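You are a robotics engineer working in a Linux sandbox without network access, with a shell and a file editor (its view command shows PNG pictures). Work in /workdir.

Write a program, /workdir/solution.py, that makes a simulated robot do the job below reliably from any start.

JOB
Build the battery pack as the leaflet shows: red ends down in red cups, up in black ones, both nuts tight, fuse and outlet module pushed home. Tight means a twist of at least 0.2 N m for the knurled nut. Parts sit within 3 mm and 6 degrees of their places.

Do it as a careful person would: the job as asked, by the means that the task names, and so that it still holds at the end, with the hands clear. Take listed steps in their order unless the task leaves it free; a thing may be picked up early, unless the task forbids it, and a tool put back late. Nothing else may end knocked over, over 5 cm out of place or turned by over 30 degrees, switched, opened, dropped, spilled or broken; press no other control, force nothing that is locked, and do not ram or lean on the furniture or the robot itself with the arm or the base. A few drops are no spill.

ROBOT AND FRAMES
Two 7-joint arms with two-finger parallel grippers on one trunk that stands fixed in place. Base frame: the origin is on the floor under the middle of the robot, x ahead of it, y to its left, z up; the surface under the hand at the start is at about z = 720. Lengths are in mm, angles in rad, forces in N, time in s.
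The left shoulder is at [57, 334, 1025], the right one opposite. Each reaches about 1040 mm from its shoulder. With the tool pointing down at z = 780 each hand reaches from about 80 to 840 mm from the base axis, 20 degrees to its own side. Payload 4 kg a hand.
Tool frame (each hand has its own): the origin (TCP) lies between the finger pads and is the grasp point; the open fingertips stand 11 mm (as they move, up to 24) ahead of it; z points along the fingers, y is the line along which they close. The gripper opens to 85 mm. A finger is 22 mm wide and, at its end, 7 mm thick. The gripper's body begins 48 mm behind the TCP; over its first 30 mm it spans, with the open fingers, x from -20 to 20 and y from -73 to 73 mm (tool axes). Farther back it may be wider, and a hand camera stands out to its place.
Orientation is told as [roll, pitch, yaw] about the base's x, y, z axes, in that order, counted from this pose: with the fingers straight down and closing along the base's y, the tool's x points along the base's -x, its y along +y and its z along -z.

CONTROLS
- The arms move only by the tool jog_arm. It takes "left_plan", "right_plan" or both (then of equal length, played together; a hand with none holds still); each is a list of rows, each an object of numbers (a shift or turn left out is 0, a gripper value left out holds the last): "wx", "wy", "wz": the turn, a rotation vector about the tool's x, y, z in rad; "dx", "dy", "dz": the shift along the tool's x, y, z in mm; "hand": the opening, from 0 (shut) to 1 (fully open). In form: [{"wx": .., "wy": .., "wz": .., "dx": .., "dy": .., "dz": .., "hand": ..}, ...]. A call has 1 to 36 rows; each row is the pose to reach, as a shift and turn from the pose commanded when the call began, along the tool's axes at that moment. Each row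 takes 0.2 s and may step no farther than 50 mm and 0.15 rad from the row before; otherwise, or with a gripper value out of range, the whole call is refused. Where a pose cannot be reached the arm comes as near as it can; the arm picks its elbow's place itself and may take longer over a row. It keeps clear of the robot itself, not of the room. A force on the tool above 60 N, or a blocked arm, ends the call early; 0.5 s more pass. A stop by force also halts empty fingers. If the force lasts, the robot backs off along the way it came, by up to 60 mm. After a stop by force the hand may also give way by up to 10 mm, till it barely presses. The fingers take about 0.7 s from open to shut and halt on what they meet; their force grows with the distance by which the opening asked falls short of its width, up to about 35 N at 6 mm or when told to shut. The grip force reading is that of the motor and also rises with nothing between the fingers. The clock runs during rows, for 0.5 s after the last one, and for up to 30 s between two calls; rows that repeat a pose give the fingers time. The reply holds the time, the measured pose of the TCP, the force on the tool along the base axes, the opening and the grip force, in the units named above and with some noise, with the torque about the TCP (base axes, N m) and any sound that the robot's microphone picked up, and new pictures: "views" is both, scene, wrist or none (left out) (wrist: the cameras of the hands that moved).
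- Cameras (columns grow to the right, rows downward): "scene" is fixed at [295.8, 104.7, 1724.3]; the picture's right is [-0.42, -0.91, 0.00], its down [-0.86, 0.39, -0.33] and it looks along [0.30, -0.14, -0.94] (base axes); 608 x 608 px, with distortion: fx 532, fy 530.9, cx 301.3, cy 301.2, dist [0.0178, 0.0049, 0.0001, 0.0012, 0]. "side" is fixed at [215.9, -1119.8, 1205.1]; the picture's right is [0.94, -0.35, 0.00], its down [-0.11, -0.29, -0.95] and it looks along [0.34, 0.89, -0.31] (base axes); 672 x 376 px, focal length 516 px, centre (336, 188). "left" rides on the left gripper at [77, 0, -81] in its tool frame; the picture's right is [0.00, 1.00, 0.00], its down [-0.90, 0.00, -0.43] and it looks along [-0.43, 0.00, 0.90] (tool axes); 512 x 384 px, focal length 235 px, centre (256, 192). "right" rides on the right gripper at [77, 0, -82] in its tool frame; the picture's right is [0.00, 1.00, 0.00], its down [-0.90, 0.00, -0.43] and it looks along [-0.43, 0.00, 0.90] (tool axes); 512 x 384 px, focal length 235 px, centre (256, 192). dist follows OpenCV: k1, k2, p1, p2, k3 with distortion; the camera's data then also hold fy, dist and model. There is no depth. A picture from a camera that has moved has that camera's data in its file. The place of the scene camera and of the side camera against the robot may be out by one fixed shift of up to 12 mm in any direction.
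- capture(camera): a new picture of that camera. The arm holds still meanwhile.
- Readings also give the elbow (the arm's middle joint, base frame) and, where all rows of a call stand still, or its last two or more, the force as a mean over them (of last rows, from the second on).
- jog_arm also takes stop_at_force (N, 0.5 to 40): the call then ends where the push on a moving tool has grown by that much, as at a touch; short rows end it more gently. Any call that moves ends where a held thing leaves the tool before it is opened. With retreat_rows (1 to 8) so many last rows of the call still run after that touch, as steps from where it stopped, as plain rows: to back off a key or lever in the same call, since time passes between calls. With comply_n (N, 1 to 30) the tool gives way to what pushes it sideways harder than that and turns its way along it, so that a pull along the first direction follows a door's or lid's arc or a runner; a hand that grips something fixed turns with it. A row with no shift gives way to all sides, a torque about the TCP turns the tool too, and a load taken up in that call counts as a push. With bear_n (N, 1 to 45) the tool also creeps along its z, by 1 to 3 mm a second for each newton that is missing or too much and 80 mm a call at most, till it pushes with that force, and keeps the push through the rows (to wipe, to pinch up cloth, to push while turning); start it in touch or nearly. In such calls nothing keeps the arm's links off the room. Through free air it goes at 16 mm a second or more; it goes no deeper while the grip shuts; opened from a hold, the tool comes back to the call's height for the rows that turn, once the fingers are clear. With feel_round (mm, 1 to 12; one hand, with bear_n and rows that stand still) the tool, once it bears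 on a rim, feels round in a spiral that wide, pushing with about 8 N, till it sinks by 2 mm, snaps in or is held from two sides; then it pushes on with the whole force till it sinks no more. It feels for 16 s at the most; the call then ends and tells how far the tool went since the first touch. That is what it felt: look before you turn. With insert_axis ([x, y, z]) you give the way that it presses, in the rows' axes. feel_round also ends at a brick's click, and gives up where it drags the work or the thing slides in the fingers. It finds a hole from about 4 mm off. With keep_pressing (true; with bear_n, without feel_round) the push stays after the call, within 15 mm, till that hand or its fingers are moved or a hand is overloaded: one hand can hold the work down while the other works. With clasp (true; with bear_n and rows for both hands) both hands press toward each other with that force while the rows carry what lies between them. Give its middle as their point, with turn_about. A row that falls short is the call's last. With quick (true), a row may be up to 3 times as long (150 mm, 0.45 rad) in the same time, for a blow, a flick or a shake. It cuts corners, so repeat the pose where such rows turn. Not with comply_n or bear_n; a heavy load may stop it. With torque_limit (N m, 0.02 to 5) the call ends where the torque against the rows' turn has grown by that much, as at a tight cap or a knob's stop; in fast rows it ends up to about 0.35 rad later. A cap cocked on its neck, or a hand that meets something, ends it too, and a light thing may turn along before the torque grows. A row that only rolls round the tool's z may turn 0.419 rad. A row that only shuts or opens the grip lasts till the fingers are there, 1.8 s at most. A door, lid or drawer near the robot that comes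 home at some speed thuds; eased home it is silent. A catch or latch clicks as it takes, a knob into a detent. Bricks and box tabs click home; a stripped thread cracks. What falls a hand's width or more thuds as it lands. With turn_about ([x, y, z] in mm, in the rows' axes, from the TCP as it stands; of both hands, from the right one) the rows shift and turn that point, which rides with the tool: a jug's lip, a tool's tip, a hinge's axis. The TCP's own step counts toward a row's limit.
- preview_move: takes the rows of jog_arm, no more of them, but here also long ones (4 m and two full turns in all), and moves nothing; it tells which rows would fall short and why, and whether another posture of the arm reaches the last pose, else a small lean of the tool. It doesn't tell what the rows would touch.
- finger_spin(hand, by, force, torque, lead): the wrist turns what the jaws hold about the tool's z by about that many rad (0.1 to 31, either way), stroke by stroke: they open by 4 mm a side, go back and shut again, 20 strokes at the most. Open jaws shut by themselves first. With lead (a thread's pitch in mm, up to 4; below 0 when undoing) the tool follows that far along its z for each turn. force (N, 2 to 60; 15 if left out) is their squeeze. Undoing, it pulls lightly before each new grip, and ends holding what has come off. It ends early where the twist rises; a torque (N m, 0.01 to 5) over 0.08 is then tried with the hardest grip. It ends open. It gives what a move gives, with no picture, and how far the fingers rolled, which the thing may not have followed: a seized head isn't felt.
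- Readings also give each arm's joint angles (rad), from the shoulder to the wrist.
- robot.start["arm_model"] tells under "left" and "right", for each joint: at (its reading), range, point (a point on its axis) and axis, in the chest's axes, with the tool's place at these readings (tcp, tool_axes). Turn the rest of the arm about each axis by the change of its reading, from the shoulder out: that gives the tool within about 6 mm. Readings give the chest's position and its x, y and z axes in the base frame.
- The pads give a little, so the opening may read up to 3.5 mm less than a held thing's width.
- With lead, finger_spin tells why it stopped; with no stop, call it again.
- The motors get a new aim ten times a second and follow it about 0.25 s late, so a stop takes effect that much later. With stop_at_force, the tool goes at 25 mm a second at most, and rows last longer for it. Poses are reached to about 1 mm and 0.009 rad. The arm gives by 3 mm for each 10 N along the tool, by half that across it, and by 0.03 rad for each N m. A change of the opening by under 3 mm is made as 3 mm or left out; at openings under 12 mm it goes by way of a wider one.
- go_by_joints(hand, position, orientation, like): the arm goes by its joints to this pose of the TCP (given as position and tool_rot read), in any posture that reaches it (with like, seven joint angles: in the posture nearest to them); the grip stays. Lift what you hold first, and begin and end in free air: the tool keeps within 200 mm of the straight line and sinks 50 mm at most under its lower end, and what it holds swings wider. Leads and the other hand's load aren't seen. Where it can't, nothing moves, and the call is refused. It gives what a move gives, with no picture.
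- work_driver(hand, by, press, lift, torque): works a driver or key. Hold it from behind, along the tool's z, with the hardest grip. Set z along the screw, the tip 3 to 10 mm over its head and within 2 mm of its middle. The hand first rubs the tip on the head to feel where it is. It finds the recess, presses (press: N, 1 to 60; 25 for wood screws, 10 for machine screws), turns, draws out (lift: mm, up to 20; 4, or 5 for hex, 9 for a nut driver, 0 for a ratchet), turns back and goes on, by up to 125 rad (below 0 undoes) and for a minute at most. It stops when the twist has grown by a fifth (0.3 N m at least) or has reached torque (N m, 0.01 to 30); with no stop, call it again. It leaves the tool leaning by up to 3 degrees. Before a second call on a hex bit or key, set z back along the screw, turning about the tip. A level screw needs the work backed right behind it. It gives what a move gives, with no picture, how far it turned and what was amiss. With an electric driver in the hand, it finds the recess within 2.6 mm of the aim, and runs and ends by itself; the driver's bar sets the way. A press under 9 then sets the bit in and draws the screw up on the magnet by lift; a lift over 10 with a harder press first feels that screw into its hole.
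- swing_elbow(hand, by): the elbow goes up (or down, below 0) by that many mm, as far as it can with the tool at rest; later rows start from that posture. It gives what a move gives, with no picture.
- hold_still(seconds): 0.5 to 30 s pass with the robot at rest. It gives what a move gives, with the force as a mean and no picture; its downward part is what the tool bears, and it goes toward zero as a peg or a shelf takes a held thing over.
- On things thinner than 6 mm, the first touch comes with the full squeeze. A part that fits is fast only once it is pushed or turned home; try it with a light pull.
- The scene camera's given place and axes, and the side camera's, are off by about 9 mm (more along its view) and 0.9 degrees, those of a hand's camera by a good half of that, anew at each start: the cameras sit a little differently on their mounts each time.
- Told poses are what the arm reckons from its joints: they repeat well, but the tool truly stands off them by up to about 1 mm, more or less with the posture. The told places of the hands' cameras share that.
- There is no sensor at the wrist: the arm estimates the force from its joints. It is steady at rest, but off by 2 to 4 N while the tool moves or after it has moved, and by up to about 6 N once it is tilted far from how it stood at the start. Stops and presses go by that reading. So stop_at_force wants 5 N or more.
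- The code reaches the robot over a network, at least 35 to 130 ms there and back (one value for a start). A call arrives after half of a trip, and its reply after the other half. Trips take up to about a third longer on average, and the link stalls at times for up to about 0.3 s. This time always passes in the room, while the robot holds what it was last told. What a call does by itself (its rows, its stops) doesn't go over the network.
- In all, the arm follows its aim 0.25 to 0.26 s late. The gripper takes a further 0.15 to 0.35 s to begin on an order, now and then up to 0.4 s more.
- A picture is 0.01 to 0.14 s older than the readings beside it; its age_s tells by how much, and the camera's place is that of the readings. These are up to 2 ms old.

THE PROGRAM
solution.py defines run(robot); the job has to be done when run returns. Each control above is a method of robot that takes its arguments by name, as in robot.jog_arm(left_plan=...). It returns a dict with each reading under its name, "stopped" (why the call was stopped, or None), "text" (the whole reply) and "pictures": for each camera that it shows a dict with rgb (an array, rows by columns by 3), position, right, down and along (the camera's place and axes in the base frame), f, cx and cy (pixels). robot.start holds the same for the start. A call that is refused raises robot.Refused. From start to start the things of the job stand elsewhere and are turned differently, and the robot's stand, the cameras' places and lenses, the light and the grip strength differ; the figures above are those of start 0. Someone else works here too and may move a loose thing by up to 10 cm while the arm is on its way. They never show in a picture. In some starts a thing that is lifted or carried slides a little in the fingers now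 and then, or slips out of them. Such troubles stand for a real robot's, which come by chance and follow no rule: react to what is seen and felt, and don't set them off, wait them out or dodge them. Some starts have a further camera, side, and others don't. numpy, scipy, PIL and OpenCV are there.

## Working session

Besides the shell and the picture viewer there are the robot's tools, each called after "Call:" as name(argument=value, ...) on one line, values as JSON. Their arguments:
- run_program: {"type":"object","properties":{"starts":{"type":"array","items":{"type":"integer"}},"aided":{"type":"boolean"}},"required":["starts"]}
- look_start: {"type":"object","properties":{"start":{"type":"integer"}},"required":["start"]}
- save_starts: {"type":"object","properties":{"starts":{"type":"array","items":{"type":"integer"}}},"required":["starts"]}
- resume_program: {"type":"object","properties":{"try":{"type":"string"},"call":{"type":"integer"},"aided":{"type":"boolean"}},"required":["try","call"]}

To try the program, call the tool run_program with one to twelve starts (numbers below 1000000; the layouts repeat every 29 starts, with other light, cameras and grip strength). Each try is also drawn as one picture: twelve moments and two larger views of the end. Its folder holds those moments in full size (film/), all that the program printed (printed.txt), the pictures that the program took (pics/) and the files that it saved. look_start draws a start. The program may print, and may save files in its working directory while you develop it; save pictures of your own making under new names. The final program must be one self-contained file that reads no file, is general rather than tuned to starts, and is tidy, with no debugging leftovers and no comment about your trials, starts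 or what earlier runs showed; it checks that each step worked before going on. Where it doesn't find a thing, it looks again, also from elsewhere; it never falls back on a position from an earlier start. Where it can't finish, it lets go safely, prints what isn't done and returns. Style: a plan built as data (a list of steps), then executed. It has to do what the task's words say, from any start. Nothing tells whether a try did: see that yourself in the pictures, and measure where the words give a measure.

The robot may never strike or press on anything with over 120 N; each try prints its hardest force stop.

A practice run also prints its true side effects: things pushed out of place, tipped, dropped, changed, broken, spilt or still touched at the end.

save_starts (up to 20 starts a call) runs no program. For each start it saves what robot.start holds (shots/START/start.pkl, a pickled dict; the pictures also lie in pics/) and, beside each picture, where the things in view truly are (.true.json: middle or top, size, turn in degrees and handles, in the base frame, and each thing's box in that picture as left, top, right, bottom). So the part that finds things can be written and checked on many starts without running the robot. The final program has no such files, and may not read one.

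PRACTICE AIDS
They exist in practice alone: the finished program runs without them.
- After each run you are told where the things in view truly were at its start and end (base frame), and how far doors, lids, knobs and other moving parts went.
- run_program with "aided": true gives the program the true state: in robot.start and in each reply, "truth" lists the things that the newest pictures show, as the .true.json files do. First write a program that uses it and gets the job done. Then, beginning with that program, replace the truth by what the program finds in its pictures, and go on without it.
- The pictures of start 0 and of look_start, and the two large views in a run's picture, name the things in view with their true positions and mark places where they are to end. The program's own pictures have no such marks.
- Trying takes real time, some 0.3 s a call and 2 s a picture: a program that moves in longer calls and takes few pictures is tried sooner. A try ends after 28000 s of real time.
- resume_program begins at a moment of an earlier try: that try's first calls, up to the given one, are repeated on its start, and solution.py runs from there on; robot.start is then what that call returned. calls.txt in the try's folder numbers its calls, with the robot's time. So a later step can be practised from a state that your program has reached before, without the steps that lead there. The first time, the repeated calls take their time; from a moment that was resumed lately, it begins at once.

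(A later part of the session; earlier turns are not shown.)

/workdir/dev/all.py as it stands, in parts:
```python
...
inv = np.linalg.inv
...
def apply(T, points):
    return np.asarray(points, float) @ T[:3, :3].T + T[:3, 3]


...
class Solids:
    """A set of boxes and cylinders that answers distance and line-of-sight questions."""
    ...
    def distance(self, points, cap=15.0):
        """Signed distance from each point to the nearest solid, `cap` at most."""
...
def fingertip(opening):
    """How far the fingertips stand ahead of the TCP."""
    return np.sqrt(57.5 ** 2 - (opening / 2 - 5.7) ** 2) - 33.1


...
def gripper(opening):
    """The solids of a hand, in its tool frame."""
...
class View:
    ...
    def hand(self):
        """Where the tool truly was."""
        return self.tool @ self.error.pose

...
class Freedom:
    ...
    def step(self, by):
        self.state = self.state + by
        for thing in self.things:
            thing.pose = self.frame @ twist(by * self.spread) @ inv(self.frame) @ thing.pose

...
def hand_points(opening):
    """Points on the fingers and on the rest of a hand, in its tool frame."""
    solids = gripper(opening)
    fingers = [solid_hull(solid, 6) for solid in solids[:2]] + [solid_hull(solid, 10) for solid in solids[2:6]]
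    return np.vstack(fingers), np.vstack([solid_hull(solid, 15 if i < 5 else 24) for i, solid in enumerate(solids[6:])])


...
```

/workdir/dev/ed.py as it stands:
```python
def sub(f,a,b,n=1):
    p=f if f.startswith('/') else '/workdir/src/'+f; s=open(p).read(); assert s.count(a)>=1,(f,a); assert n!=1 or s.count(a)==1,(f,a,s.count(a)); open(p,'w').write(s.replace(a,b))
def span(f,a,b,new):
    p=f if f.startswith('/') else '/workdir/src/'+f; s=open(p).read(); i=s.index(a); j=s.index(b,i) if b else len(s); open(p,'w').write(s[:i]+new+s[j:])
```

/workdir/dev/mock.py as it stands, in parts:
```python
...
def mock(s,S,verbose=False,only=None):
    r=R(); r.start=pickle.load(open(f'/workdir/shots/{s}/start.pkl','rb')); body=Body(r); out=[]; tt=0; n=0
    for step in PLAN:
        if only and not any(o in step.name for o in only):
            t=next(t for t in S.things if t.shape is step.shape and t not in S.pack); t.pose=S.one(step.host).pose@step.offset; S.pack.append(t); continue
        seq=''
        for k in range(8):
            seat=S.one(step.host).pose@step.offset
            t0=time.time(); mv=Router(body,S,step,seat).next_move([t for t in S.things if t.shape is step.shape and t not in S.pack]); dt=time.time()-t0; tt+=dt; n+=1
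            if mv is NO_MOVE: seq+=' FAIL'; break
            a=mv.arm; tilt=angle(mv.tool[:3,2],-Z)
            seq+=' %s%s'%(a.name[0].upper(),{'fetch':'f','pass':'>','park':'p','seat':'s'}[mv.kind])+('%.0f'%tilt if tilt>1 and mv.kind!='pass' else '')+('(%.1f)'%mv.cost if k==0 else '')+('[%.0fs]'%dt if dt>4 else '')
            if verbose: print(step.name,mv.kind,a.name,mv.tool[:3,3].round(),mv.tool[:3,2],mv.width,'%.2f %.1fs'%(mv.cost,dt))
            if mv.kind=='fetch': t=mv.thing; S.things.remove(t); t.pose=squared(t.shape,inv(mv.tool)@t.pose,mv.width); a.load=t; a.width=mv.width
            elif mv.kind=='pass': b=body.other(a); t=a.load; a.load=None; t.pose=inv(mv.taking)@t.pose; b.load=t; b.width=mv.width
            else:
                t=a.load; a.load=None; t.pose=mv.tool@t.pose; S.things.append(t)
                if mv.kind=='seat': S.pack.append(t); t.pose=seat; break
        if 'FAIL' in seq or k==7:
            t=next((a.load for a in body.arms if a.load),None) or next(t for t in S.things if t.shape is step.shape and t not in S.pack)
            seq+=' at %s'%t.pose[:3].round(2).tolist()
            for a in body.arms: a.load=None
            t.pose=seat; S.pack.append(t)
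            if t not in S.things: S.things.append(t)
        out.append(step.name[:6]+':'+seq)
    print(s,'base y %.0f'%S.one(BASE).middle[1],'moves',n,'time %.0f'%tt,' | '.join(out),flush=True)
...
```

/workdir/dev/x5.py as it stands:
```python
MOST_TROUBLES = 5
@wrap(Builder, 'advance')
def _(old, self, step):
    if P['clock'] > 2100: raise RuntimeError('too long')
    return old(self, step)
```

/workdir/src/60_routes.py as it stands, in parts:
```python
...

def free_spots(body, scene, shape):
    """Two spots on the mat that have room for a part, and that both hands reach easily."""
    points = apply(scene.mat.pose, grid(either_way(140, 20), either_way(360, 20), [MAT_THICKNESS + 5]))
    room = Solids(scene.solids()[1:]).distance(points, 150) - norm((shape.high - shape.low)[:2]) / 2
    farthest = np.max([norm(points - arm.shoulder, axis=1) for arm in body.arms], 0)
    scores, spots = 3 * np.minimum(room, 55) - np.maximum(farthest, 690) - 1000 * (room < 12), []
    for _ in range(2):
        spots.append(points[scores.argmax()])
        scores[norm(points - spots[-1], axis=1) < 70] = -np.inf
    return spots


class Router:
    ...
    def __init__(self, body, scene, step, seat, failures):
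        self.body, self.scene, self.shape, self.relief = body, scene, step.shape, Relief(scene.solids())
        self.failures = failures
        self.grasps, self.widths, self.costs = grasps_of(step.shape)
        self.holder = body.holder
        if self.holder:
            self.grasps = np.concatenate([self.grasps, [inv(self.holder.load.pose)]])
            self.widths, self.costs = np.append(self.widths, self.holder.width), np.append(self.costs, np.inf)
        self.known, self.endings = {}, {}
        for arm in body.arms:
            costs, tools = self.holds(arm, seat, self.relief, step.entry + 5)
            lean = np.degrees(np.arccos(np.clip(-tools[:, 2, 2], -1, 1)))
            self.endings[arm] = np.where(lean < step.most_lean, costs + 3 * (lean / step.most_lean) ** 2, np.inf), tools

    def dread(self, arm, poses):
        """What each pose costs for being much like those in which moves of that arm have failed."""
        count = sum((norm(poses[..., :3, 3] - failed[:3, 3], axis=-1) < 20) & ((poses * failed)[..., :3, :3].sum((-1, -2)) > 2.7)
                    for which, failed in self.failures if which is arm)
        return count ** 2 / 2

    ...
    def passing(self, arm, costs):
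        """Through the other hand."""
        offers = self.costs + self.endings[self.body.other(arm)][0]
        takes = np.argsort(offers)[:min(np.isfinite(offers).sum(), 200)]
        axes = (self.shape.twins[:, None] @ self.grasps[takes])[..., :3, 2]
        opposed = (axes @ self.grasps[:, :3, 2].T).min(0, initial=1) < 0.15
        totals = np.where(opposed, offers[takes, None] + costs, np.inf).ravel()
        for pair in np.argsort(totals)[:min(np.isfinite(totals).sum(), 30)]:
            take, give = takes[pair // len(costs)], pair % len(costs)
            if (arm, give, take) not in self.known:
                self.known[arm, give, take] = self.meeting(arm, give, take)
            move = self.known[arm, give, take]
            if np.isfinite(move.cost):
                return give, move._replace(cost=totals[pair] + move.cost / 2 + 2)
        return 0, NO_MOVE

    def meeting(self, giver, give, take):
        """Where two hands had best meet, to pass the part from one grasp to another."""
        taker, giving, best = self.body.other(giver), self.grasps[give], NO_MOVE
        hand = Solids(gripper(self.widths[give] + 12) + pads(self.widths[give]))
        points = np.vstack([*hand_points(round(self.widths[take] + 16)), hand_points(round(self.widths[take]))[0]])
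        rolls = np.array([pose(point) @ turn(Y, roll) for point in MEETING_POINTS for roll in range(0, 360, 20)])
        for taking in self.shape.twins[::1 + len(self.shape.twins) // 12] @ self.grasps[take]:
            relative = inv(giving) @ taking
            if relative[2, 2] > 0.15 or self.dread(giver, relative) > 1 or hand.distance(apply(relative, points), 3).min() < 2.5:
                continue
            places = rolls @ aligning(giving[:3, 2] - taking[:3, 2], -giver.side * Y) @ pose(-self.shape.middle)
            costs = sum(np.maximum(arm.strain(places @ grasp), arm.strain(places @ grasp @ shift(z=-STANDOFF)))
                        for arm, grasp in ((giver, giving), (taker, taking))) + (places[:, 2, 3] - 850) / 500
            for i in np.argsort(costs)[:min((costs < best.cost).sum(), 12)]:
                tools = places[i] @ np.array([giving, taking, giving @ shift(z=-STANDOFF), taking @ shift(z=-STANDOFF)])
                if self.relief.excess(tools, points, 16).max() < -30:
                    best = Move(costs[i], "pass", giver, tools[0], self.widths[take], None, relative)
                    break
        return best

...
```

```bash
cd /workdir/dev; sed -i 's/Router(body,S,step,seat)/Router(body,S,step,seat,[])/' mock.py; export OMP_NUM_THREADS=1 OPENBLAS_NUM_THREADS=1; (timeout 560 python mock.py 0,1,2,3,4,5,6,7,8 > /tmp/a.txt 2>&1 &); timeout 560 python mock.py 9,10,11,12,13,14,16,17,21 > /tmp/b.txt 2>&1; sleep 30; cat /tmp/a.txt /tmp/b.txt | sed 's/cell //g; s/sleeve/sl/g'
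```

```text
0 base y -40 moves 42 time 35 1: Rf22(1.4) Rs22 | 2: Lf6(0.8) Ls6 | 5: Lf16(1.0) Ls16 | 6: Lf12(0.8) Ls12 | 3: Lf(3.0) L> Rs12 | 4: Lf(4.1) L> Rs4 | 7: Lf12(3.4) L> Rs4 | 8: Lf(4.1) L> Rs | sl: Lf8(1.3) Ls8 | sl: Rf52(3.4) Rs52 | holder: Rf16(1.1) Rs16 | red li: Rf16(3.1) Rs16 | black : Rf2(1.3) Rs2 | blue l: Rf8(2.1) Rs8 | board: Rf8(1.5)[5s] Rs8 | nut 1: Lf4(2.4) Ls4 | nut 2: Rf(0.2) Rs | fuse: Rf45(5.0) Rs45 | outlet: Rf4(1.0) Rs4
1 base y -90 moves 47 time 58 1: Rf12(0.8) Rs12 | 2: Rf6(1.3) Rs6 | 5: Lf22(1.7) Ls22 | 6: Lf16(1.5) Ls16 | 3: Lf12(3.4) L> Rs8 | 4: Lf(3.9) L> Rs | 7: Lf(2.5) L> Rs4 | 8: Lf22(4.9) L> Rs | sl: Lf12(1.5) Ls12 | sl: Rf45(2.9) Rs45 | holder: Rf8(0.8) Rs8 | red li: Rf4(3.2) Rs4 | black : Rf2(1.1) Rs2 | blue l: Rf2(1.3) Rs2 | board: Rf2(1.1) Rs2 | nut 1: Rf6(3.2) Rs6 | nut 2: Rf(0.0) Rs | fuse: Rf22(13.1)[9s] Rp22[9s] Rf45 Rs45 | outlet: Rf30(9.4)[13s] Rp30[8s] Lf2 L> Rs
2 base y -40 moves 47 time 41 1: Lf12(1.4) Ls12 | 2: Lf6(0.8) Ls6 | 5: Lf16(1.0) Ls16 | 6: Lf12(0.8) Ls12 | 3: Lf(3.0) L> Rs12 | 4: Lf(4.1) L> Rs4 | 7: Lf(2.8) L> Rs4 | 8: Lf38(5.9) L> Rs | sl: Lf8(1.3) Ls8 | sl: Rf60(2.8) Rs60 | holder: Rf16(1.1) Rs16 | red li: Rf16(2.8) Rs16 | black : Rf2(1.6) Rs2 | blue l: Rf8(2.4) Rs8 | board: Rf8(1.5) Rs8 | nut 1: Lf4(2.4) Ls4 | nut 2: Rf10(5.7) Rp8 Rf Rs | fuse: Lf12(11.6)[11s] Lp12[10s] Lf45 Ls45 | outlet: Rf22(6.3) R> Ls30
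3 base y -140 moves 44 time 22 1: Rf12(0.8) Rs12 | 2: Rf6(0.7) Rs6 | 5: Rf16(1.2) Rs16 | 6: Rf16(1.5) Rs16 | 3: Lf(2.6) L> Rs4 | 4: Lf(3.9) L> Rs | 7: Lf(2.3) L> Rs | 8: Lf30(7.3) L> Rs22 | sl: Lf16(1.8) Ls16 | sl: Rf12(1.8) Rs12 | holder: Rf(0.4) Rs | red li: Rf(1.9) Rs | black : Rf(1.5) Rs | blue l: Rf(1.8) Rs | board: Rf(0.9) Rs | nut 1: Rf2(1.7) Rs2 | nut 2: Rf12(3.9) Rp12 Rf Rs | fuse: Rf45(6.5) Rs45 | outlet: Rf(0.3) Rs
4 base y -90 moves 42 time 21 1: Rf12(0.8) Rs12 | 2: Rf22(1.5) Rs22 | 5: Lf22(1.7) Ls22 | 6: Lf16(1.5) Ls16 | 3: Lf(2.7) L> Rs8 | 4: Lf(3.9) L> Rs | 7: Lf(2.5) L> Rs4 | 8: Lf16(5.9) L> Rs8 | sl: Lf12(1.6) Ls12 | sl: Rf12(2.1) Rs12 | holder: Rf8(0.8) Rs8 | red li: Rf4(5.0) Rs4 | black : Rf(1.4) Rs | blue l: Rf2(1.6) Rs2 | board: Rf2(1.1) Rs2 | nut 1: Rf6(3.2) Rs6 | nut 2: Rf(0.0) Rs | fuse: Lf45(5.7) Ls45 | outlet: Rf(0.6) Rs
5 base y -140 moves 42 time 19 1: Rf8(0.6) Rs8 | 2: Rf8(0.5) Rs8 | 5: Rf8(1.0) Rs8 | 6: Rf30(2.0) Rs30 | 3: Lf16(3.3) L> Rs4 | 4: Lf(3.9) L> Rs | 7: Lf(2.5) L> Rs | 8: Lf16(4.7) L> Rs | sl: Rf8(1.4) Rs8 | sl: Rf45(2.8) Rs45 | holder: Rf(0.4) Rs | red li: Rf(1.1) Rs | black : Rf(1.5) Rs | blue l: Rf(1.3) Rs | board: Rf(0.9) Rs | nut 1: Rf2(1.1) Rs2 | nut 2: Rf(0.0) Rs | fuse: Rf45(6.3) Rs45 | outlet: Rf(0.3) Rs
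6 base y -191 moves 43 time 20 1: Rf12(0.8) Rs12 | 2: Rf16(0.9) Rs16 | 5: Rf12(1.1) Rs12 | 6: Rf22(1.3) Rs22 | 3: Lf(2.3) L> Rs | 4: Lf(3.9) L> Rs | 7: Rf34(3.8) Rp45 Rf Rs | 8: Lf22(4.9) L> Rs | sl: Rf6(1.2) Rs6 | sl: Rf45(2.8) Rs45 | holder: Rf(0.4) Rs | red li: Rf(0.9) Rs | black : Rf(0.9) Rs | blue l: Rf(1.4) Rs | board: Rf(0.9) Rs | nut 1: Rf(0.3) Rs | nut 2: Rf(0.1) Rs | fuse: Rf45(6.5) Rs45 | outlet: Rf(0.3) Rs
7 base y -40 moves 42 time 17 1: Lf12(1.4) Ls12 | 2: Lf6(0.9) Ls6 | 5: Lf16(1.0) Ls16 | 6: Lf12(0.9) Ls12 | 3: Lf(3.0) L> Rs12 | 4: Lf(4.3) L> Rs4 | 7: Lf22(4.7) L> Rs8 | 8: Lf30(5.2) L> Rs | sl: Lf12(1.4) Ls12 | sl: Rf60(3.9) Rs60 | holder: Rf16(1.1) Rs16 | red li: Rf12(3.3) Rs12 | black : Rf2(1.5) Rs2 | blue l: Rf8(2.4) Rs8 | board: Rf8(1.5) Rs8 | nut 1: Lf4(2.4) Ls4 | nut 2: Rf(1.3) Rs | fuse: Lf30(5.6) Ls60 | outlet: Rf4(1.1) Rs4
8 base y -90 moves 48 time 74 1: Rf12(0.9) Rs12 | 2: Rf22(1.2) Rs22 | 5: Lf22(1.7) Ls22 | 6: Lf16(1.5) Ls16 | 3: Lf(2.9) L> Rs8 | 4: Lf(3.9) L> Rs | 7: Lf(2.5) L> Rs4 | 8: Lf(3.9) L> Rs | sl: Lf12(1.6) Ls12 | sl: Lf12(34.2)[7s] Lp12[6s] Lf12[7s] Lp12[7s] Lf12[8s] Lp12[7s] Lf12[7s] Lp12[7s] at [[0.0, 0.92, 0.38, 589.71], [-0.0, 0.38, -0.92, -84.3], [-1.0, 0.0, 0.0, 739.86]] | holder: Rf8(0.8) Rs8 | red li: Rf8(2.3) Rs8 | black : Rf4(2.3) Rs4 | blue l: Rf(2.1) Rs | board: Rf2(1.1) Rs2 | nut 1: Rf6(3.2) Rs6 | nut 2: Rf(0.0) Rs | fuse: Rf45(5.3) Rs45 | outlet: Rf(0.6) Rs
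9 base y -140 moves 42 time 35 1: Rf16(1.4) Rs16 | 2: Rf22(1.4) Rs22 | 5: Rf4(2.0) Rs4 | 6: Rf30(1.7) Rs30 | 3: Lf(2.5) L> Rs4 | 4: Lf4(4.1) L> Rs | 7: Lf16(3.1) L> Rs | 8: Lf12(4.5) L> Rs | sl: Rf8(1.4) Rs8 | sl: Rf45(2.9) Rs45 | holder: Rf(0.4) Rs | red li: Rf(1.5) Rs | black : Rf(1.5) Rs | blue l: Rf(1.3) Rs | board: Rf(0.9)[5s] Rs | nut 1: Rf2(1.1) Rs2 | nut 2: Rf(0.0) Rs | fuse: Lf60(6.2) Ls30 | outlet: Rf(0.3) Rs
10 base y -41 moves 44 time 44 1: Rf16(1.2) Rs16 | 2: Lf6(0.9) Ls6 | 5: Lf16(1.0) Ls16 | 6: Lf12(0.8) Ls12 | 3: Lf(3.0) L> Rs12 | 4: Lf(4.1) L> Rs4 | 7: Lf(3.0) L> Rs4 | 8: Lf22(6.1) L> Rs16 | sl: Lf8(1.4) Ls8 | sl: Rf60(3.5) Rs60 | holder: Rf16(1.1) Rs16 | red li: Rf22(5.1) Rs22 | black : Rf2(1.6) Rs2 | blue l: Rf8(2.3) Rs8 | board: Rf8(1.5) Rs8 | nut 1: Lf4(2.9) Ls4 | nut 2: Rf(0.2) Rs | fuse: Rf(9.0)[15s] Rp[10s] Lf45 Ls45 | outlet: Rf4(1.0) Rs4
11 base y -140 moves 42 time 17 1: Rf4(0.7) Rs4 | 2: Rf12(0.7) Rs12 | 5: Rf8(1.4) Rs8 | 6: Rf22(1.4) Rs22 | 3: Lf4(2.8) L> Rs4 | 4: Lf(3.8) L> Rs | 7: Lf16(3.1) L> Rs | 8: Lf(3.9) L> Rs | sl: Rf8(1.4) Rs8 | sl: Rf30(2.5) Rs30 | holder: Rf(0.4) Rs | red li: Rf(1.5) Rs | black : Rf2(1.5) Rs2 | blue l: Rf(1.4) Rs | board: Rf(0.9) Rs | nut 1: Rf2(1.1) Rs2 | nut 2: Rf(0.0) Rs | fuse: Rf45(6.3) Rs45 | outlet: Rf(0.3) Rs
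12 base y -91 moves 44 time 38 1: Rf12(0.9) Rs12 | 2: Rf22(1.6) Rs22 | 5: Lf22(1.7) Ls22 | 6: Lf16(1.5) Ls16 | 3: Lf(2.7) L> Rs8 | 4: Lf16(4.7) L> Rs | 7: Lf16(3.3) L> Rs2 | 8: Lf30(5.3) L> Rs | sl: Lf12(1.6) Ls12 | sl: Rf45(2.9) Rs45 | holder: Rf8(0.8) Rs8 | red li: Rf12(2.4) Rs12 | black : Rf(1.4) Rs | blue l: Rf2(1.6) Rs2 | board: Rf2(1.1) Rs2 | nut 1: Rf6(3.1) Rs6 | nut 2: Rf(0.0) Rs | fuse: Rf4(10.2)[11s] Rp4[10s] Rf30 Rs60 | outlet: Rf(0.5) Rs
13 base y 10 moves 42 time 18 1: Lf8(0.6) Ls8 | 2: Lf(0.3) Ls | 5: Lf12(0.7) Ls12 | 6: Lf6(0.4) Ls6 | 3: Lf(3.3) L> Rs16 | 4: Lf(4.3) L> Rs8 | 7: Rf30(4.8) R> Ls16 | 8: Lf16(6.3) L> Rs8 | sl: Lf6(1.1) Ls6 | sl: Rf60(2.8) Rs60 | holder: Lf16(1.3) Ls16 | red li: Rf22(3.9) Rs22 | black : Rf8(2.5) Rs8 | blue l: Rf16(3.1) Rs16 | board: Rf16(2.2) Rs16 | nut 1: Lf(0.7) Ls | nut 2: Rf2(1.1) Rs2 | fuse: Rf45(5.5) Rs45 | outlet: Rf22(1.9) Rs22
14 base y -91 moves 48 time 60 1: Rf12(0.9) Rs12 | 2: Rf22(1.5) Rs22 | 5: Rf22(1.6) Rs22 | 6: Lf16(1.5) Ls16 | 3: Lf12(3.3) L> Rs8 | 4: Lf(3.9) L> Rs | 7: Lf(2.5) L> Rs2 | 8: Lf(3.9) L> Rs | sl: Lf16(1.7) Ls16 | sl: Lf(13.7)[6s] Lp[6s] Rf R> L> Rs | holder: Rf8(0.8) Rs8 | red li: Rf8(2.3) Rs8 | black : Rf(1.4) Rs | blue l: Rf2(1.6) Rs2 | board: Rf2(1.1) Rs2 | nut 1: Rf6(3.1) Rs6 | nut 2: Rf(0.0) Rs | fuse: Rf(9.5)[15s] Rp[9s] Lf45 Ls45 | outlet: Rf(0.5) Rs
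16 base y -190 moves 44 time 45 1: Rf(0.4) Rs | 2: Rf8(0.8) Rs8 | 5: Rf6(1.4) Rs6 | 6: Rf(1.4) Rs | 3: Lf(2.3) L> Rs | 4: Lf12(4.5) L> Rs | 7: Lf60(3.8) L> Rs | 8: Lf22(4.9) L> Rs | sl: Rf4(1.2) Rs4 | sl: Rf(2.2) Rs | holder: Rf(0.4) Rs | red li: Rf(1.7) Rs | black : Rf6(2.3) Rs6 | blue l: Rf8(1.8) Rs8 | board: Rf(0.9) Rs | nut 1: Rf(0.3) Rs | nut 2: Rf(0.1) Rs | fuse: Rf4(9.9)[16s] Rp4[10s] Rf45 Rs45 | outlet: Rf(0.2) Rs
17 base y -91 moves 47 time 57 1: Rf12(0.8) Rs12 | 2: Rf16(1.0) Rs16 | 5: Rf8(1.5) Rs8 | 6: Lf16(1.5) Ls16 | 3: Lf(2.8) L> Rs8 | 4: Lf(3.9) L> Rs | 7: Lf16(3.3) L> Rs2 | 8: Lf10(4.1) L> Rs | sl: Lf12(1.6) Ls12 | sl: Lf22(11.9)[6s] Lp22[7s] Rf R> Ls22 | holder: Rf8(0.8) Rs8 | red li: Rf8(2.3) Rs8 | black : Rf(1.4) Rs | blue l: Rf2(1.2) Rs2 | board: Rf2(1.1) Rs2 | nut 1: Rf6(3.2) Rs6 | nut 2: Rf(0.8) Rs | fuse: Rf16(12.2)[11s] Rp16[11s] Rf45 Rs45 | outlet: Rf(0.5) Rs
21 base y -91 moves 46 time 48 1: Rf12(0.8) Rs12 | 2: Rf16(1.7) Rs16 | 5: Lf22(1.7) Ls22 | 6: Lf16(1.5) Ls16 | 3: Lf(2.8) L> Rs8 | 4: Lf(3.9) L> Rs | 7: Lf16(3.3) L> Rs2 | 8: Rf27(8.1) R> Ls30 | sl: Lf12(1.6) Ls12 | sl: Rf12(2.0) Rs12 | holder: Rf8(0.8) Rs8 | red li: Rf8(2.0) Rs8 | black : Rf(1.4) Rs | blue l: Lf45(6.0) Ls45 | board: Rf2(1.1) Rs2 | nut 1: Rf6(3.2) Rs6 | nut 2: Rf45(7.9) Rp45 Rf Rs | fuse: Rf(11.0)[15s] Rp[10s] Rf45 Rs45 | outlet: Rf(0.5) Rs
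```

```bash
cd /workdir; cat > /tmp/e.py <<'E'
import sys; sys.path.insert(0,'/workdir/dev')
from ed import *
R='60_routes.py'
sub(R,"""def free_spots(""",'''def apart(takings, given, taken):
    """Whether hands at some poses in another's frame face it, and the fingers keep apart that shut on those widths."""
    axes, ours, theirs = takings[..., :3, :3], np.array([11, given / 2 + 14, 19]), np.outer(taken / 2, Y) + [11, 16, 19]
    offset = takings[..., :3, 3] + axes[..., 2] * (fingertip(taken) - 19)[:, None] - (fingertip(given) - 19) * Z
    gaps = np.maximum(np.abs(offset) - ours - (np.abs(axes) * theirs[:, None]).sum(-1),
                      np.abs((axes * offset[..., None]).sum(-2)) - theirs - ours @ np.abs(axes))
    return (gaps.max(-1) > 2.5) & (axes[..., 2, 2] < 0.15)


def least(costs, most):
    """The indices of the lowest finite costs."""
    return np.argsort(costs, axis=None)[:min(np.isfinite(costs).sum(), most)]


def free_spots(''')
span(R,"""        takes = np.argsort(offers)""","""            if (arm, give, take) not in""","""        gives, takes = least(costs, 300), least(offers, 300)
        totals = costs[gives, None] + offers[takes]
        for row, give in zip(totals, gives):
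            if (arm, give) not in self.known:
                takings = (inv(self.grasps[give]) @ self.twins)[:, None] @ self.grasps[takes]
                self.known[arm, give] = apart(takings, self.widths[give], self.widths[takes]).any(0)
            row[~self.known[arm, give]] = np.inf
        for pair in least(totals, 30):
            give, take = gives[pair // len(takes)], takes[pair % len(takes)]
""")
sub(R,"cost=totals[pair] +","cost=totals.flat[pair] +")
sub(R,"""        self.failures = failures
""","""        self.failures, self.twins = failures, step.shape.twins[::1 + len(step.shape.twins) // 12]
""")
span(R,"""        hand = Solids(gripper(self.widths[give] + 12)""","""        rolls = np""","""        hand, points = Solids(gripper(self.widths[give] + 12)), np.vstack(hand_points(round(self.widths[take] + 16)))
""")
span(R,"""        for taking in self.shape.twins[::""","""            places = rolls""","""        takings = self.twins @ self.grasps[take]
        for taking in takings[apart(inv(giving) @ takings, self.widths[give], self.widths[[take]])]:
            relative = inv(giving) @ taking
            if self.dread(giver, relative) > 1 or hand.distance(apply(relative, points), 3).min() < 2.5:
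                continue
""")
E
python /tmp/e.py; cd dev; export OMP_NUM_THREADS=1 OPENBLAS_NUM_THREADS=1; (timeout 560 python mock.py 0,1,2,3,4,5,6,7,8 > /tmp/a.txt 2>&1 &); timeout 560 python mock.py 9,10,11,12,13,14,16,17,21 > /tmp/b.txt 2>&1; sleep 20; cat /tmp/a.txt /tmp/b.txt | sed 's/cell //g; s/sleeve/sl/g' | awk -F'|' '{print $1,"|",$7,"|",$8,"|",$9,"|",$10,"|",$(NF-3),"|",$(NF-2),"|",$(NF-1),"|",$NF}'
```

```text
0 base y -40 moves 42 time 33 1: Rf22(1.4) Rs22  |  7: Lf12(3.4) L> Rs4  |  8: Lf(4.1) L> Rs  |  sl: Lf8(1.3) Ls8  |  sl: Rf52(3.4) Rs52  |  nut 1: Lf4(2.4) Ls4  |  nut 2: Rf(0.2) Rs  |  fuse: Rf45(5.0) Rs45  |  outlet: Rf4(1.0) Rs4
1 base y -90 moves 45 time 37 1: Rf12(0.8) Rs12  |  7: Lf(2.5) L> Rs4  |  8: Lf22(4.9) L> Rs  |  sl: Lf12(1.5) Ls12  |  sl: Rf45(2.9) Rs45  |  nut 1: Rf6(3.2) Rs6  |  nut 2: Rf(0.0) Rs  |  fuse: Rf22(13.1)[7s] Rp22[7s] Rf45 Rs45  |  outlet: Rf30(9.5) R> Ls30
2 base y -40 moves 50 time 77 1: Lf12(1.4) Ls12  |  7: Lf(2.8) L> Rs4  |  8: Lf38(5.9) L> Rs  |  sl: Lf8(1.3) Ls8  |  sl: Rf60(2.8) Rs60  |  nut 1: Lf4(2.4) Ls4  |  nut 2: Rf10(5.7) Rp8 Rf Rs  |  fuse: Lf12(11.6)[7s] Lp12[7s] Lf45 Ls45  |  outlet: Rf22(34.8)[10s] Rp22[9s] Lf30[14s] Lp60[9s] Rf38 Rs52
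3 base y -140 moves 44 time 22 1: Rf12(0.8) Rs12  |  7: Lf(2.3) L> Rs  |  8: Lf30(7.3) L> Rs22  |  sl: Lf16(1.8) Ls16  |  sl: Rf12(1.8) Rs12  |  nut 1: Rf2(1.7) Rs2  |  nut 2: Rf12(3.9) Rp12 Rf Rs  |  fuse: Rf45(6.5) Rs45  |  outlet: Rf(0.3) Rs
4 base y -90 moves 42 time 21 1: Rf12(0.8) Rs12  |  7: Lf(2.5) L> Rs4  |  8: Lf16(5.9) L> Rs8  |  sl: Lf12(1.6) Ls12  |  sl: Rf12(2.1) Rs12  |  nut 1: Rf6(3.2) Rs6  |  nut 2: Rf(0.0) Rs  |  fuse: Lf45(5.7) Ls45  |  outlet: Rf(0.6) Rs
5 base y -140 moves 42 time 19 1: Rf8(0.6) Rs8  |  7: Lf(2.5) L> Rs  |  8: Lf16(4.7) L> Rs  |  sl: Rf8(1.4) Rs8  |  sl: Rf45(2.8) Rs45  |  nut 1: Rf2(1.1) Rs2  |  nut 2: Rf(0.0) Rs  |  fuse: Rf45(6.3) Rs45  |  outlet: Rf(0.3) Rs
6 base y -191 moves 43 time 19 1: Rf12(0.8) Rs12  |  7: Rf34(3.8) Rp45 Rf Rs  |  8: Lf22(4.9) L> Rs  |  sl: Rf6(1.2) Rs6  |  sl: Rf45(2.8) Rs45  |  nut 1: Rf(0.3) Rs  |  nut 2: Rf(0.1) Rs  |  fuse: Rf45(6.5) Rs45  |  outlet: Rf(0.3) Rs
7 base y -40 moves 42 time 16 1: Lf12(1.4) Ls12  |  7: Lf22(4.7) L> Rs8  |  8: Lf30(5.2) L> Rs  |  sl: Lf12(1.4) Ls12  |  sl: Rf60(3.9) Rs60  |  nut 1: Lf4(2.4) Ls4  |  nut 2: Rf(1.3) Rs  |  fuse: Lf30(5.6) Ls60  |  outlet: Rf4(1.1) Rs4
8 base y -90 moves 43 time 18 1: Rf12(0.9) Rs12  |  7: Lf(2.5) L> Rs4  |  8: Lf(3.9) L> Rs  |  sl: Lf12(1.6) Ls12  |  sl: Lf(3.3) L> Rs  |  nut 1: Rf6(3.2) Rs6  |  nut 2: Rf(0.0) Rs  |  fuse: Rf45(5.3) Rs45  |  outlet: Rf(0.6) Rs
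9 base y -140 moves 42 time 34 1: Rf16(1.4) Rs16  |  7: Lf16(3.1) L> Rs  |  8: Lf12(4.5) L> Rs  |  sl: Rf8(1.4) Rs8  |  sl: Rf45(2.9) Rs45  |  nut 1: Rf2(1.1) Rs2  |  nut 2: Rf(0.0) Rs  |  fuse: Lf60(6.2) Ls30  |  outlet: Rf(0.3) Rs
10 base y -41 moves 43 time 19 1: Rf16(1.2) Rs16  |  7: Lf(3.0) L> Rs4  |  8: Lf22(6.1) L> Rs16  |  sl: Lf8(1.4) Ls8  |  sl: Rf60(3.5) Rs60  |  nut 1: Lf4(2.9) Ls4  |  nut 2: Rf(0.2) Rs  |  fuse: Lf60(11.7) L> Rs16  |  outlet: Rf4(1.0) Rs4
11 base y -140 moves 42 time 19 1: Rf4(0.7) Rs4  |  7: Lf16(3.1) L> Rs  |  8: Lf(3.9) L> Rs  |  sl: Rf8(1.4) Rs8  |  sl: Rf30(2.5) Rs30  |  nut 1: Rf2(1.1) Rs2  |  nut 2: Rf(0.0) Rs  |  fuse: Rf45(6.3) Rs45  |  outlet: Rf(0.3) Rs
12 base y -91 moves 44 time 30 1: Rf12(0.9) Rs12  |  7: Lf16(3.3) L> Rs2  |  8: Lf30(5.3) L> Rs  |  sl: Lf12(1.6) Ls12  |  sl: Rf45(2.9) Rs45  |  nut 1: Rf6(3.1) Rs6  |  nut 2: Rf(0.0) Rs  |  fuse: Rf4(10.2)[7s] Rp4[7s] Rf30 Rs60  |  outlet: Rf(0.5) Rs
13 base y 10 moves 42 time 18 1: Lf8(0.6) Ls8  |  7: Rf30(4.8) R> Ls16  |  8: Lf16(6.3) L> Rs8  |  sl: Lf6(1.1) Ls6  |  sl: Rf60(2.8) Rs60  |  nut 1: Lf(0.7) Ls  |  nut 2: Rf2(1.1) Rs2  |  fuse: Rf45(5.5) Rs45  |  outlet: Rf22(1.9) Rs22
14 base y -91 moves 45 time 36 1: Rf12(0.9) Rs12  |  7: Lf(2.5) L> Rs2  |  8: Lf(3.9) L> Rs  |  sl: Lf16(1.7) Ls16  |  sl: Lf(3.4) L> Rs  |  nut 1: Rf6(3.1) Rs6  |  nut 2: Rf(0.0) Rs  |  fuse: Rf(9.5)[11s] Rp[7s] Lf45 Ls45  |  outlet: Rf(0.5) Rs
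16 base y -190 moves 44 time 37 1: Rf(0.4) Rs  |  7: Lf60(3.8) L> Rs  |  8: Lf22(4.9) L> Rs  |  sl: Rf4(1.2) Rs4  |  sl: Rf(2.2) Rs  |  nut 1: Rf(0.3) Rs  |  nut 2: Rf(0.1) Rs  |  fuse: Rf4(9.9)[11s] Rp4[7s] Rf45 Rs45  |  outlet: Rf(0.2) Rs
17 base y -91 moves 45 time 34 1: Rf12(0.8) Rs12  |  7: Lf16(3.3) L> Rs2  |  8: Lf10(4.1) L> Rs  |  sl: Lf12(1.6) Ls12  |  sl: Lf(3.3) L> Rs  |  nut 1: Rf6(3.2) Rs6  |  nut 2: Rf(0.8) Rs  |  fuse: Rf16(12.2)[8s] Rp16[6s] Rf45 Rs45  |  outlet: Rf(0.5) Rs
21 base y -91 moves 45 time 20 1: Rf12(0.8) Rs12  |  7: Lf16(3.3) L> Rs2  |  8: Rf27(8.1) R> Ls30  |  sl: Lf12(1.6) Ls12  |  sl: Rf12(2.0) Rs12  |  nut 1: Rf6(3.2) Rs6  |  nut 2: Rf45(7.9) Rp45 Rf Rs  |  fuse: Rf22(11.4) R> Ls38  |  outlet: Rf(0.5) Rs
```

```bash
cd /workdir; cat > /tmp/e.py <<'E'
import sys; sys.path.insert(0,'/workdir/dev')
from ed import *
R='60_routes.py'
span(R,"""def apart(""","""def least(""",'''def apart(takings, given, taken):
    """Whether hands at some poses in another's frame face it, and their pads keep apart while they shut on those widths."""
    axes, half = takings[..., :3, :3], np.array([11, 7.5, 19])
    clear, along_ours, along_theirs = axes[..., 2, 2] < 0.15, half + np.abs(axes) @ half, half + half @ np.abs(axes)
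    for sides in itertools.product((1, -1), repeat=2):
        ours, theirs = (np.outer(side * (width / 2 + half[1]), Y) + np.outer(fingertip(width) - half[2], Z)
                        for side, width in zip(sides, (given, taken)))
        offset = takings[..., :3, 3] + np.einsum("...ij,...j->...i", axes, theirs) - ours
        gaps = np.maximum(np.abs(offset) - along_ours, np.abs(np.einsum("...ij,...i->...j", axes, offset)) - along_theirs)
        clear &= gaps.max(-1) > 2.5
    return clear


''')
E
python /tmp/e.py; cd dev; export OMP_NUM_THREADS=1 OPENBLAS_NUM_THREADS=1; (timeout 560 python mock.py 0,1,2,3,6,8 > /tmp/a.txt 2>&1 &); timeout 560 python mock.py 10,12,14,16,17,21 > /tmp/b.txt 2>&1; sleep 20; cat /tmp/a.txt /tmp/b.txt | sed 's/cell //g; s/sleeve/sl/g' | awk -F'|' '{print $1,"|",$7,"|",$8,"|",$9,"|",$10,"|",$(NF-3),"|",$(NF-2),"|",$(NF-1),"|",$NF}'
```

```text
0 base y -40 moves 42 time 33 1: Rf22(1.4) Rs22  |  7: Lf12(3.4) L> Rs4  |  8: Lf(4.1) L> Rs  |  sl: Lf8(1.3) Ls8  |  sl: Rf52(3.4) Rs52  |  nut 1: Lf4(2.4) Ls4  |  nut 2: Rf(0.2) Rs  |  fuse: Rf45(5.0) Rs45  |  outlet: Rf4(1.0) Rs4
1 base y -90 moves 45 time 37 1: Rf12(0.8) Rs12  |  7: Lf(2.5) L> Rs4  |  8: Lf22(4.9) L> Rs  |  sl: Lf12(1.5) Ls12  |  sl: Rf45(2.9) Rs45  |  nut 1: Rf6(3.2) Rs6  |  nut 2: Rf(0.0) Rs  |  fuse: Rf22(13.1)[8s] Rp22[7s] Rf45 Rs45  |  outlet: Rf30(9.5) R> Ls30
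2 base y -40 moves 46 time 25 1: Lf12(1.4) Ls12  |  7: Lf(2.8) L> Rs4  |  8: Lf38(5.9) L> Rs  |  sl: Lf8(1.3) Ls8  |  sl: Rf60(2.8) Rs60  |  nut 1: Lf4(2.4) Ls4  |  nut 2: Rf10(5.7) Rp8 Rf Rs  |  fuse: Rf(8.5) R> Ls22  |  outlet: Rf22(7.1) R> Ls30
3 base y -140 moves 44 time 24 1: Rf12(0.8) Rs12  |  7: Lf(2.3) L> Rs  |  8: Lf30(7.3) L> Rs22  |  sl: Lf16(1.8) Ls16  |  sl: Rf12(1.8) Rs12  |  nut 1: Rf2(1.7) Rs2  |  nut 2: Rf12(3.9) Rp12 Rf Rs  |  fuse: Rf45(6.5) Rs45  |  outlet: Rf(0.3) Rs
6 base y -191 moves 43 time 22 1: Rf12(0.8) Rs12  |  7: Rf34(3.8) Rp45 Rf Rs  |  8: Lf22(4.9) L> Rs  |  sl: Rf6(1.2) Rs6  |  sl: Rf45(2.8) Rs45  |  nut 1: Rf(0.3) Rs  |  nut 2: Rf(0.1) Rs  |  fuse: Rf45(6.5) Rs45  |  outlet: Rf(0.3) Rs
8 base y -90 moves 43 time 22 1: Rf12(0.9) Rs12  |  7: Lf(2.5) L> Rs4  |  8: Lf(3.9) L> Rs  |  sl: Lf12(1.6) Ls12  |  sl: Lf(3.3) L> Rs  |  nut 1: Rf6(3.2) Rs6  |  nut 2: Rf(0.0) Rs  |  fuse: Rf45(5.3) Rs45  |  outlet: Rf(0.6) Rs
10 base y -41 moves 43 time 34 1: Rf16(1.2) Rs16  |  7: Lf(3.0) L> Rs4  |  8: Lf22(6.1) L> Rs16  |  sl: Lf8(1.4) Ls8  |  sl: Rf60(3.5) Rs60  |  nut 1: Lf4(2.9) Ls4  |  nut 2: Rf(0.2) Rs  |  fuse: Lf60(11.7) L> Rs16  |  outlet: Rf4(1.0) Rs4
12 base y -91 moves 43 time 18 1: Rf12(0.9) Rs12  |  7: Lf16(3.3) L> Rs2  |  8: Lf30(5.3) L> Rs  |  sl: Lf12(1.6) Ls12  |  sl: Rf45(2.9) Rs45  |  nut 1: Rf6(3.1) Rs6  |  nut 2: Rf(0.0) Rs  |  fuse: Rf(9.8) R> Ls30  |  outlet: Rf(0.5) Rs
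14 base y -91 moves 44 time 21 1: Rf12(0.9) Rs12  |  7: Lf(2.5) L> Rs2  |  8: Lf(3.9) L> Rs  |  sl: Lf16(1.7) Ls16  |  sl: Lf(3.4) L> Rs  |  nut 1: Rf6(3.1) Rs6  |  nut 2: Rf(0.0) Rs  |  fuse: Rf(9.5) R> Ls30  |  outlet: Rf(0.5) Rs
16 base y -190 moves 44 time 42 1: Rf(0.4) Rs  |  7: Lf60(3.8) L> Rs  |  8: Lf22(4.9) L> Rs  |  sl: Rf4(1.2) Rs4  |  sl: Rf(2.2) Rs  |  nut 1: Rf(0.3) Rs  |  nut 2: Rf(0.1) Rs  |  fuse: Rf4(9.9)[13s] Rp4[8s] Rf45 Rs45  |  outlet: Rf(0.2) Rs
17 base y -91 moves 44 time 21 1: Rf12(0.8) Rs12  |  7: Lf16(3.3) L> Rs2  |  8: Lf10(4.1) L> Rs  |  sl: Lf12(1.6) Ls12  |  sl: Lf(3.3) L> Rs  |  nut 1: Rf6(3.2) Rs6  |  nut 2: Rf(0.8) Rs  |  fuse: Rf52(11.6) R> Ls16  |  outlet: Rf(0.5) Rs
21 base y -91 moves 45 time 22 1: Rf12(0.8) Rs12  |  7: Lf16(3.3) L> Rs2  |  8: Rf27(8.1) R> Ls30  |  sl: Lf12(1.6) Ls12  |  sl: Rf12(2.0) Rs12  |  nut 1: Rf6(3.2) Rs6  |  nut 2: Rf45(7.9) Rp45 Rf Rs  |  fuse: Rf(10.3) R> Ls30  |  outlet: Rf(0.5) Rs
```

```bash
cd /workdir; python dev/build.py x5.py; free -m; rm -rf /tmp/fake*; df -h /workdir | tail -1
```

```text
               total        used        free      shared  buff/cache   available
Mem:            3984         361        3398          13         450        3622
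Swap:              0           0           0
/dev/vda        252G  3.5G   78G   5% /
```

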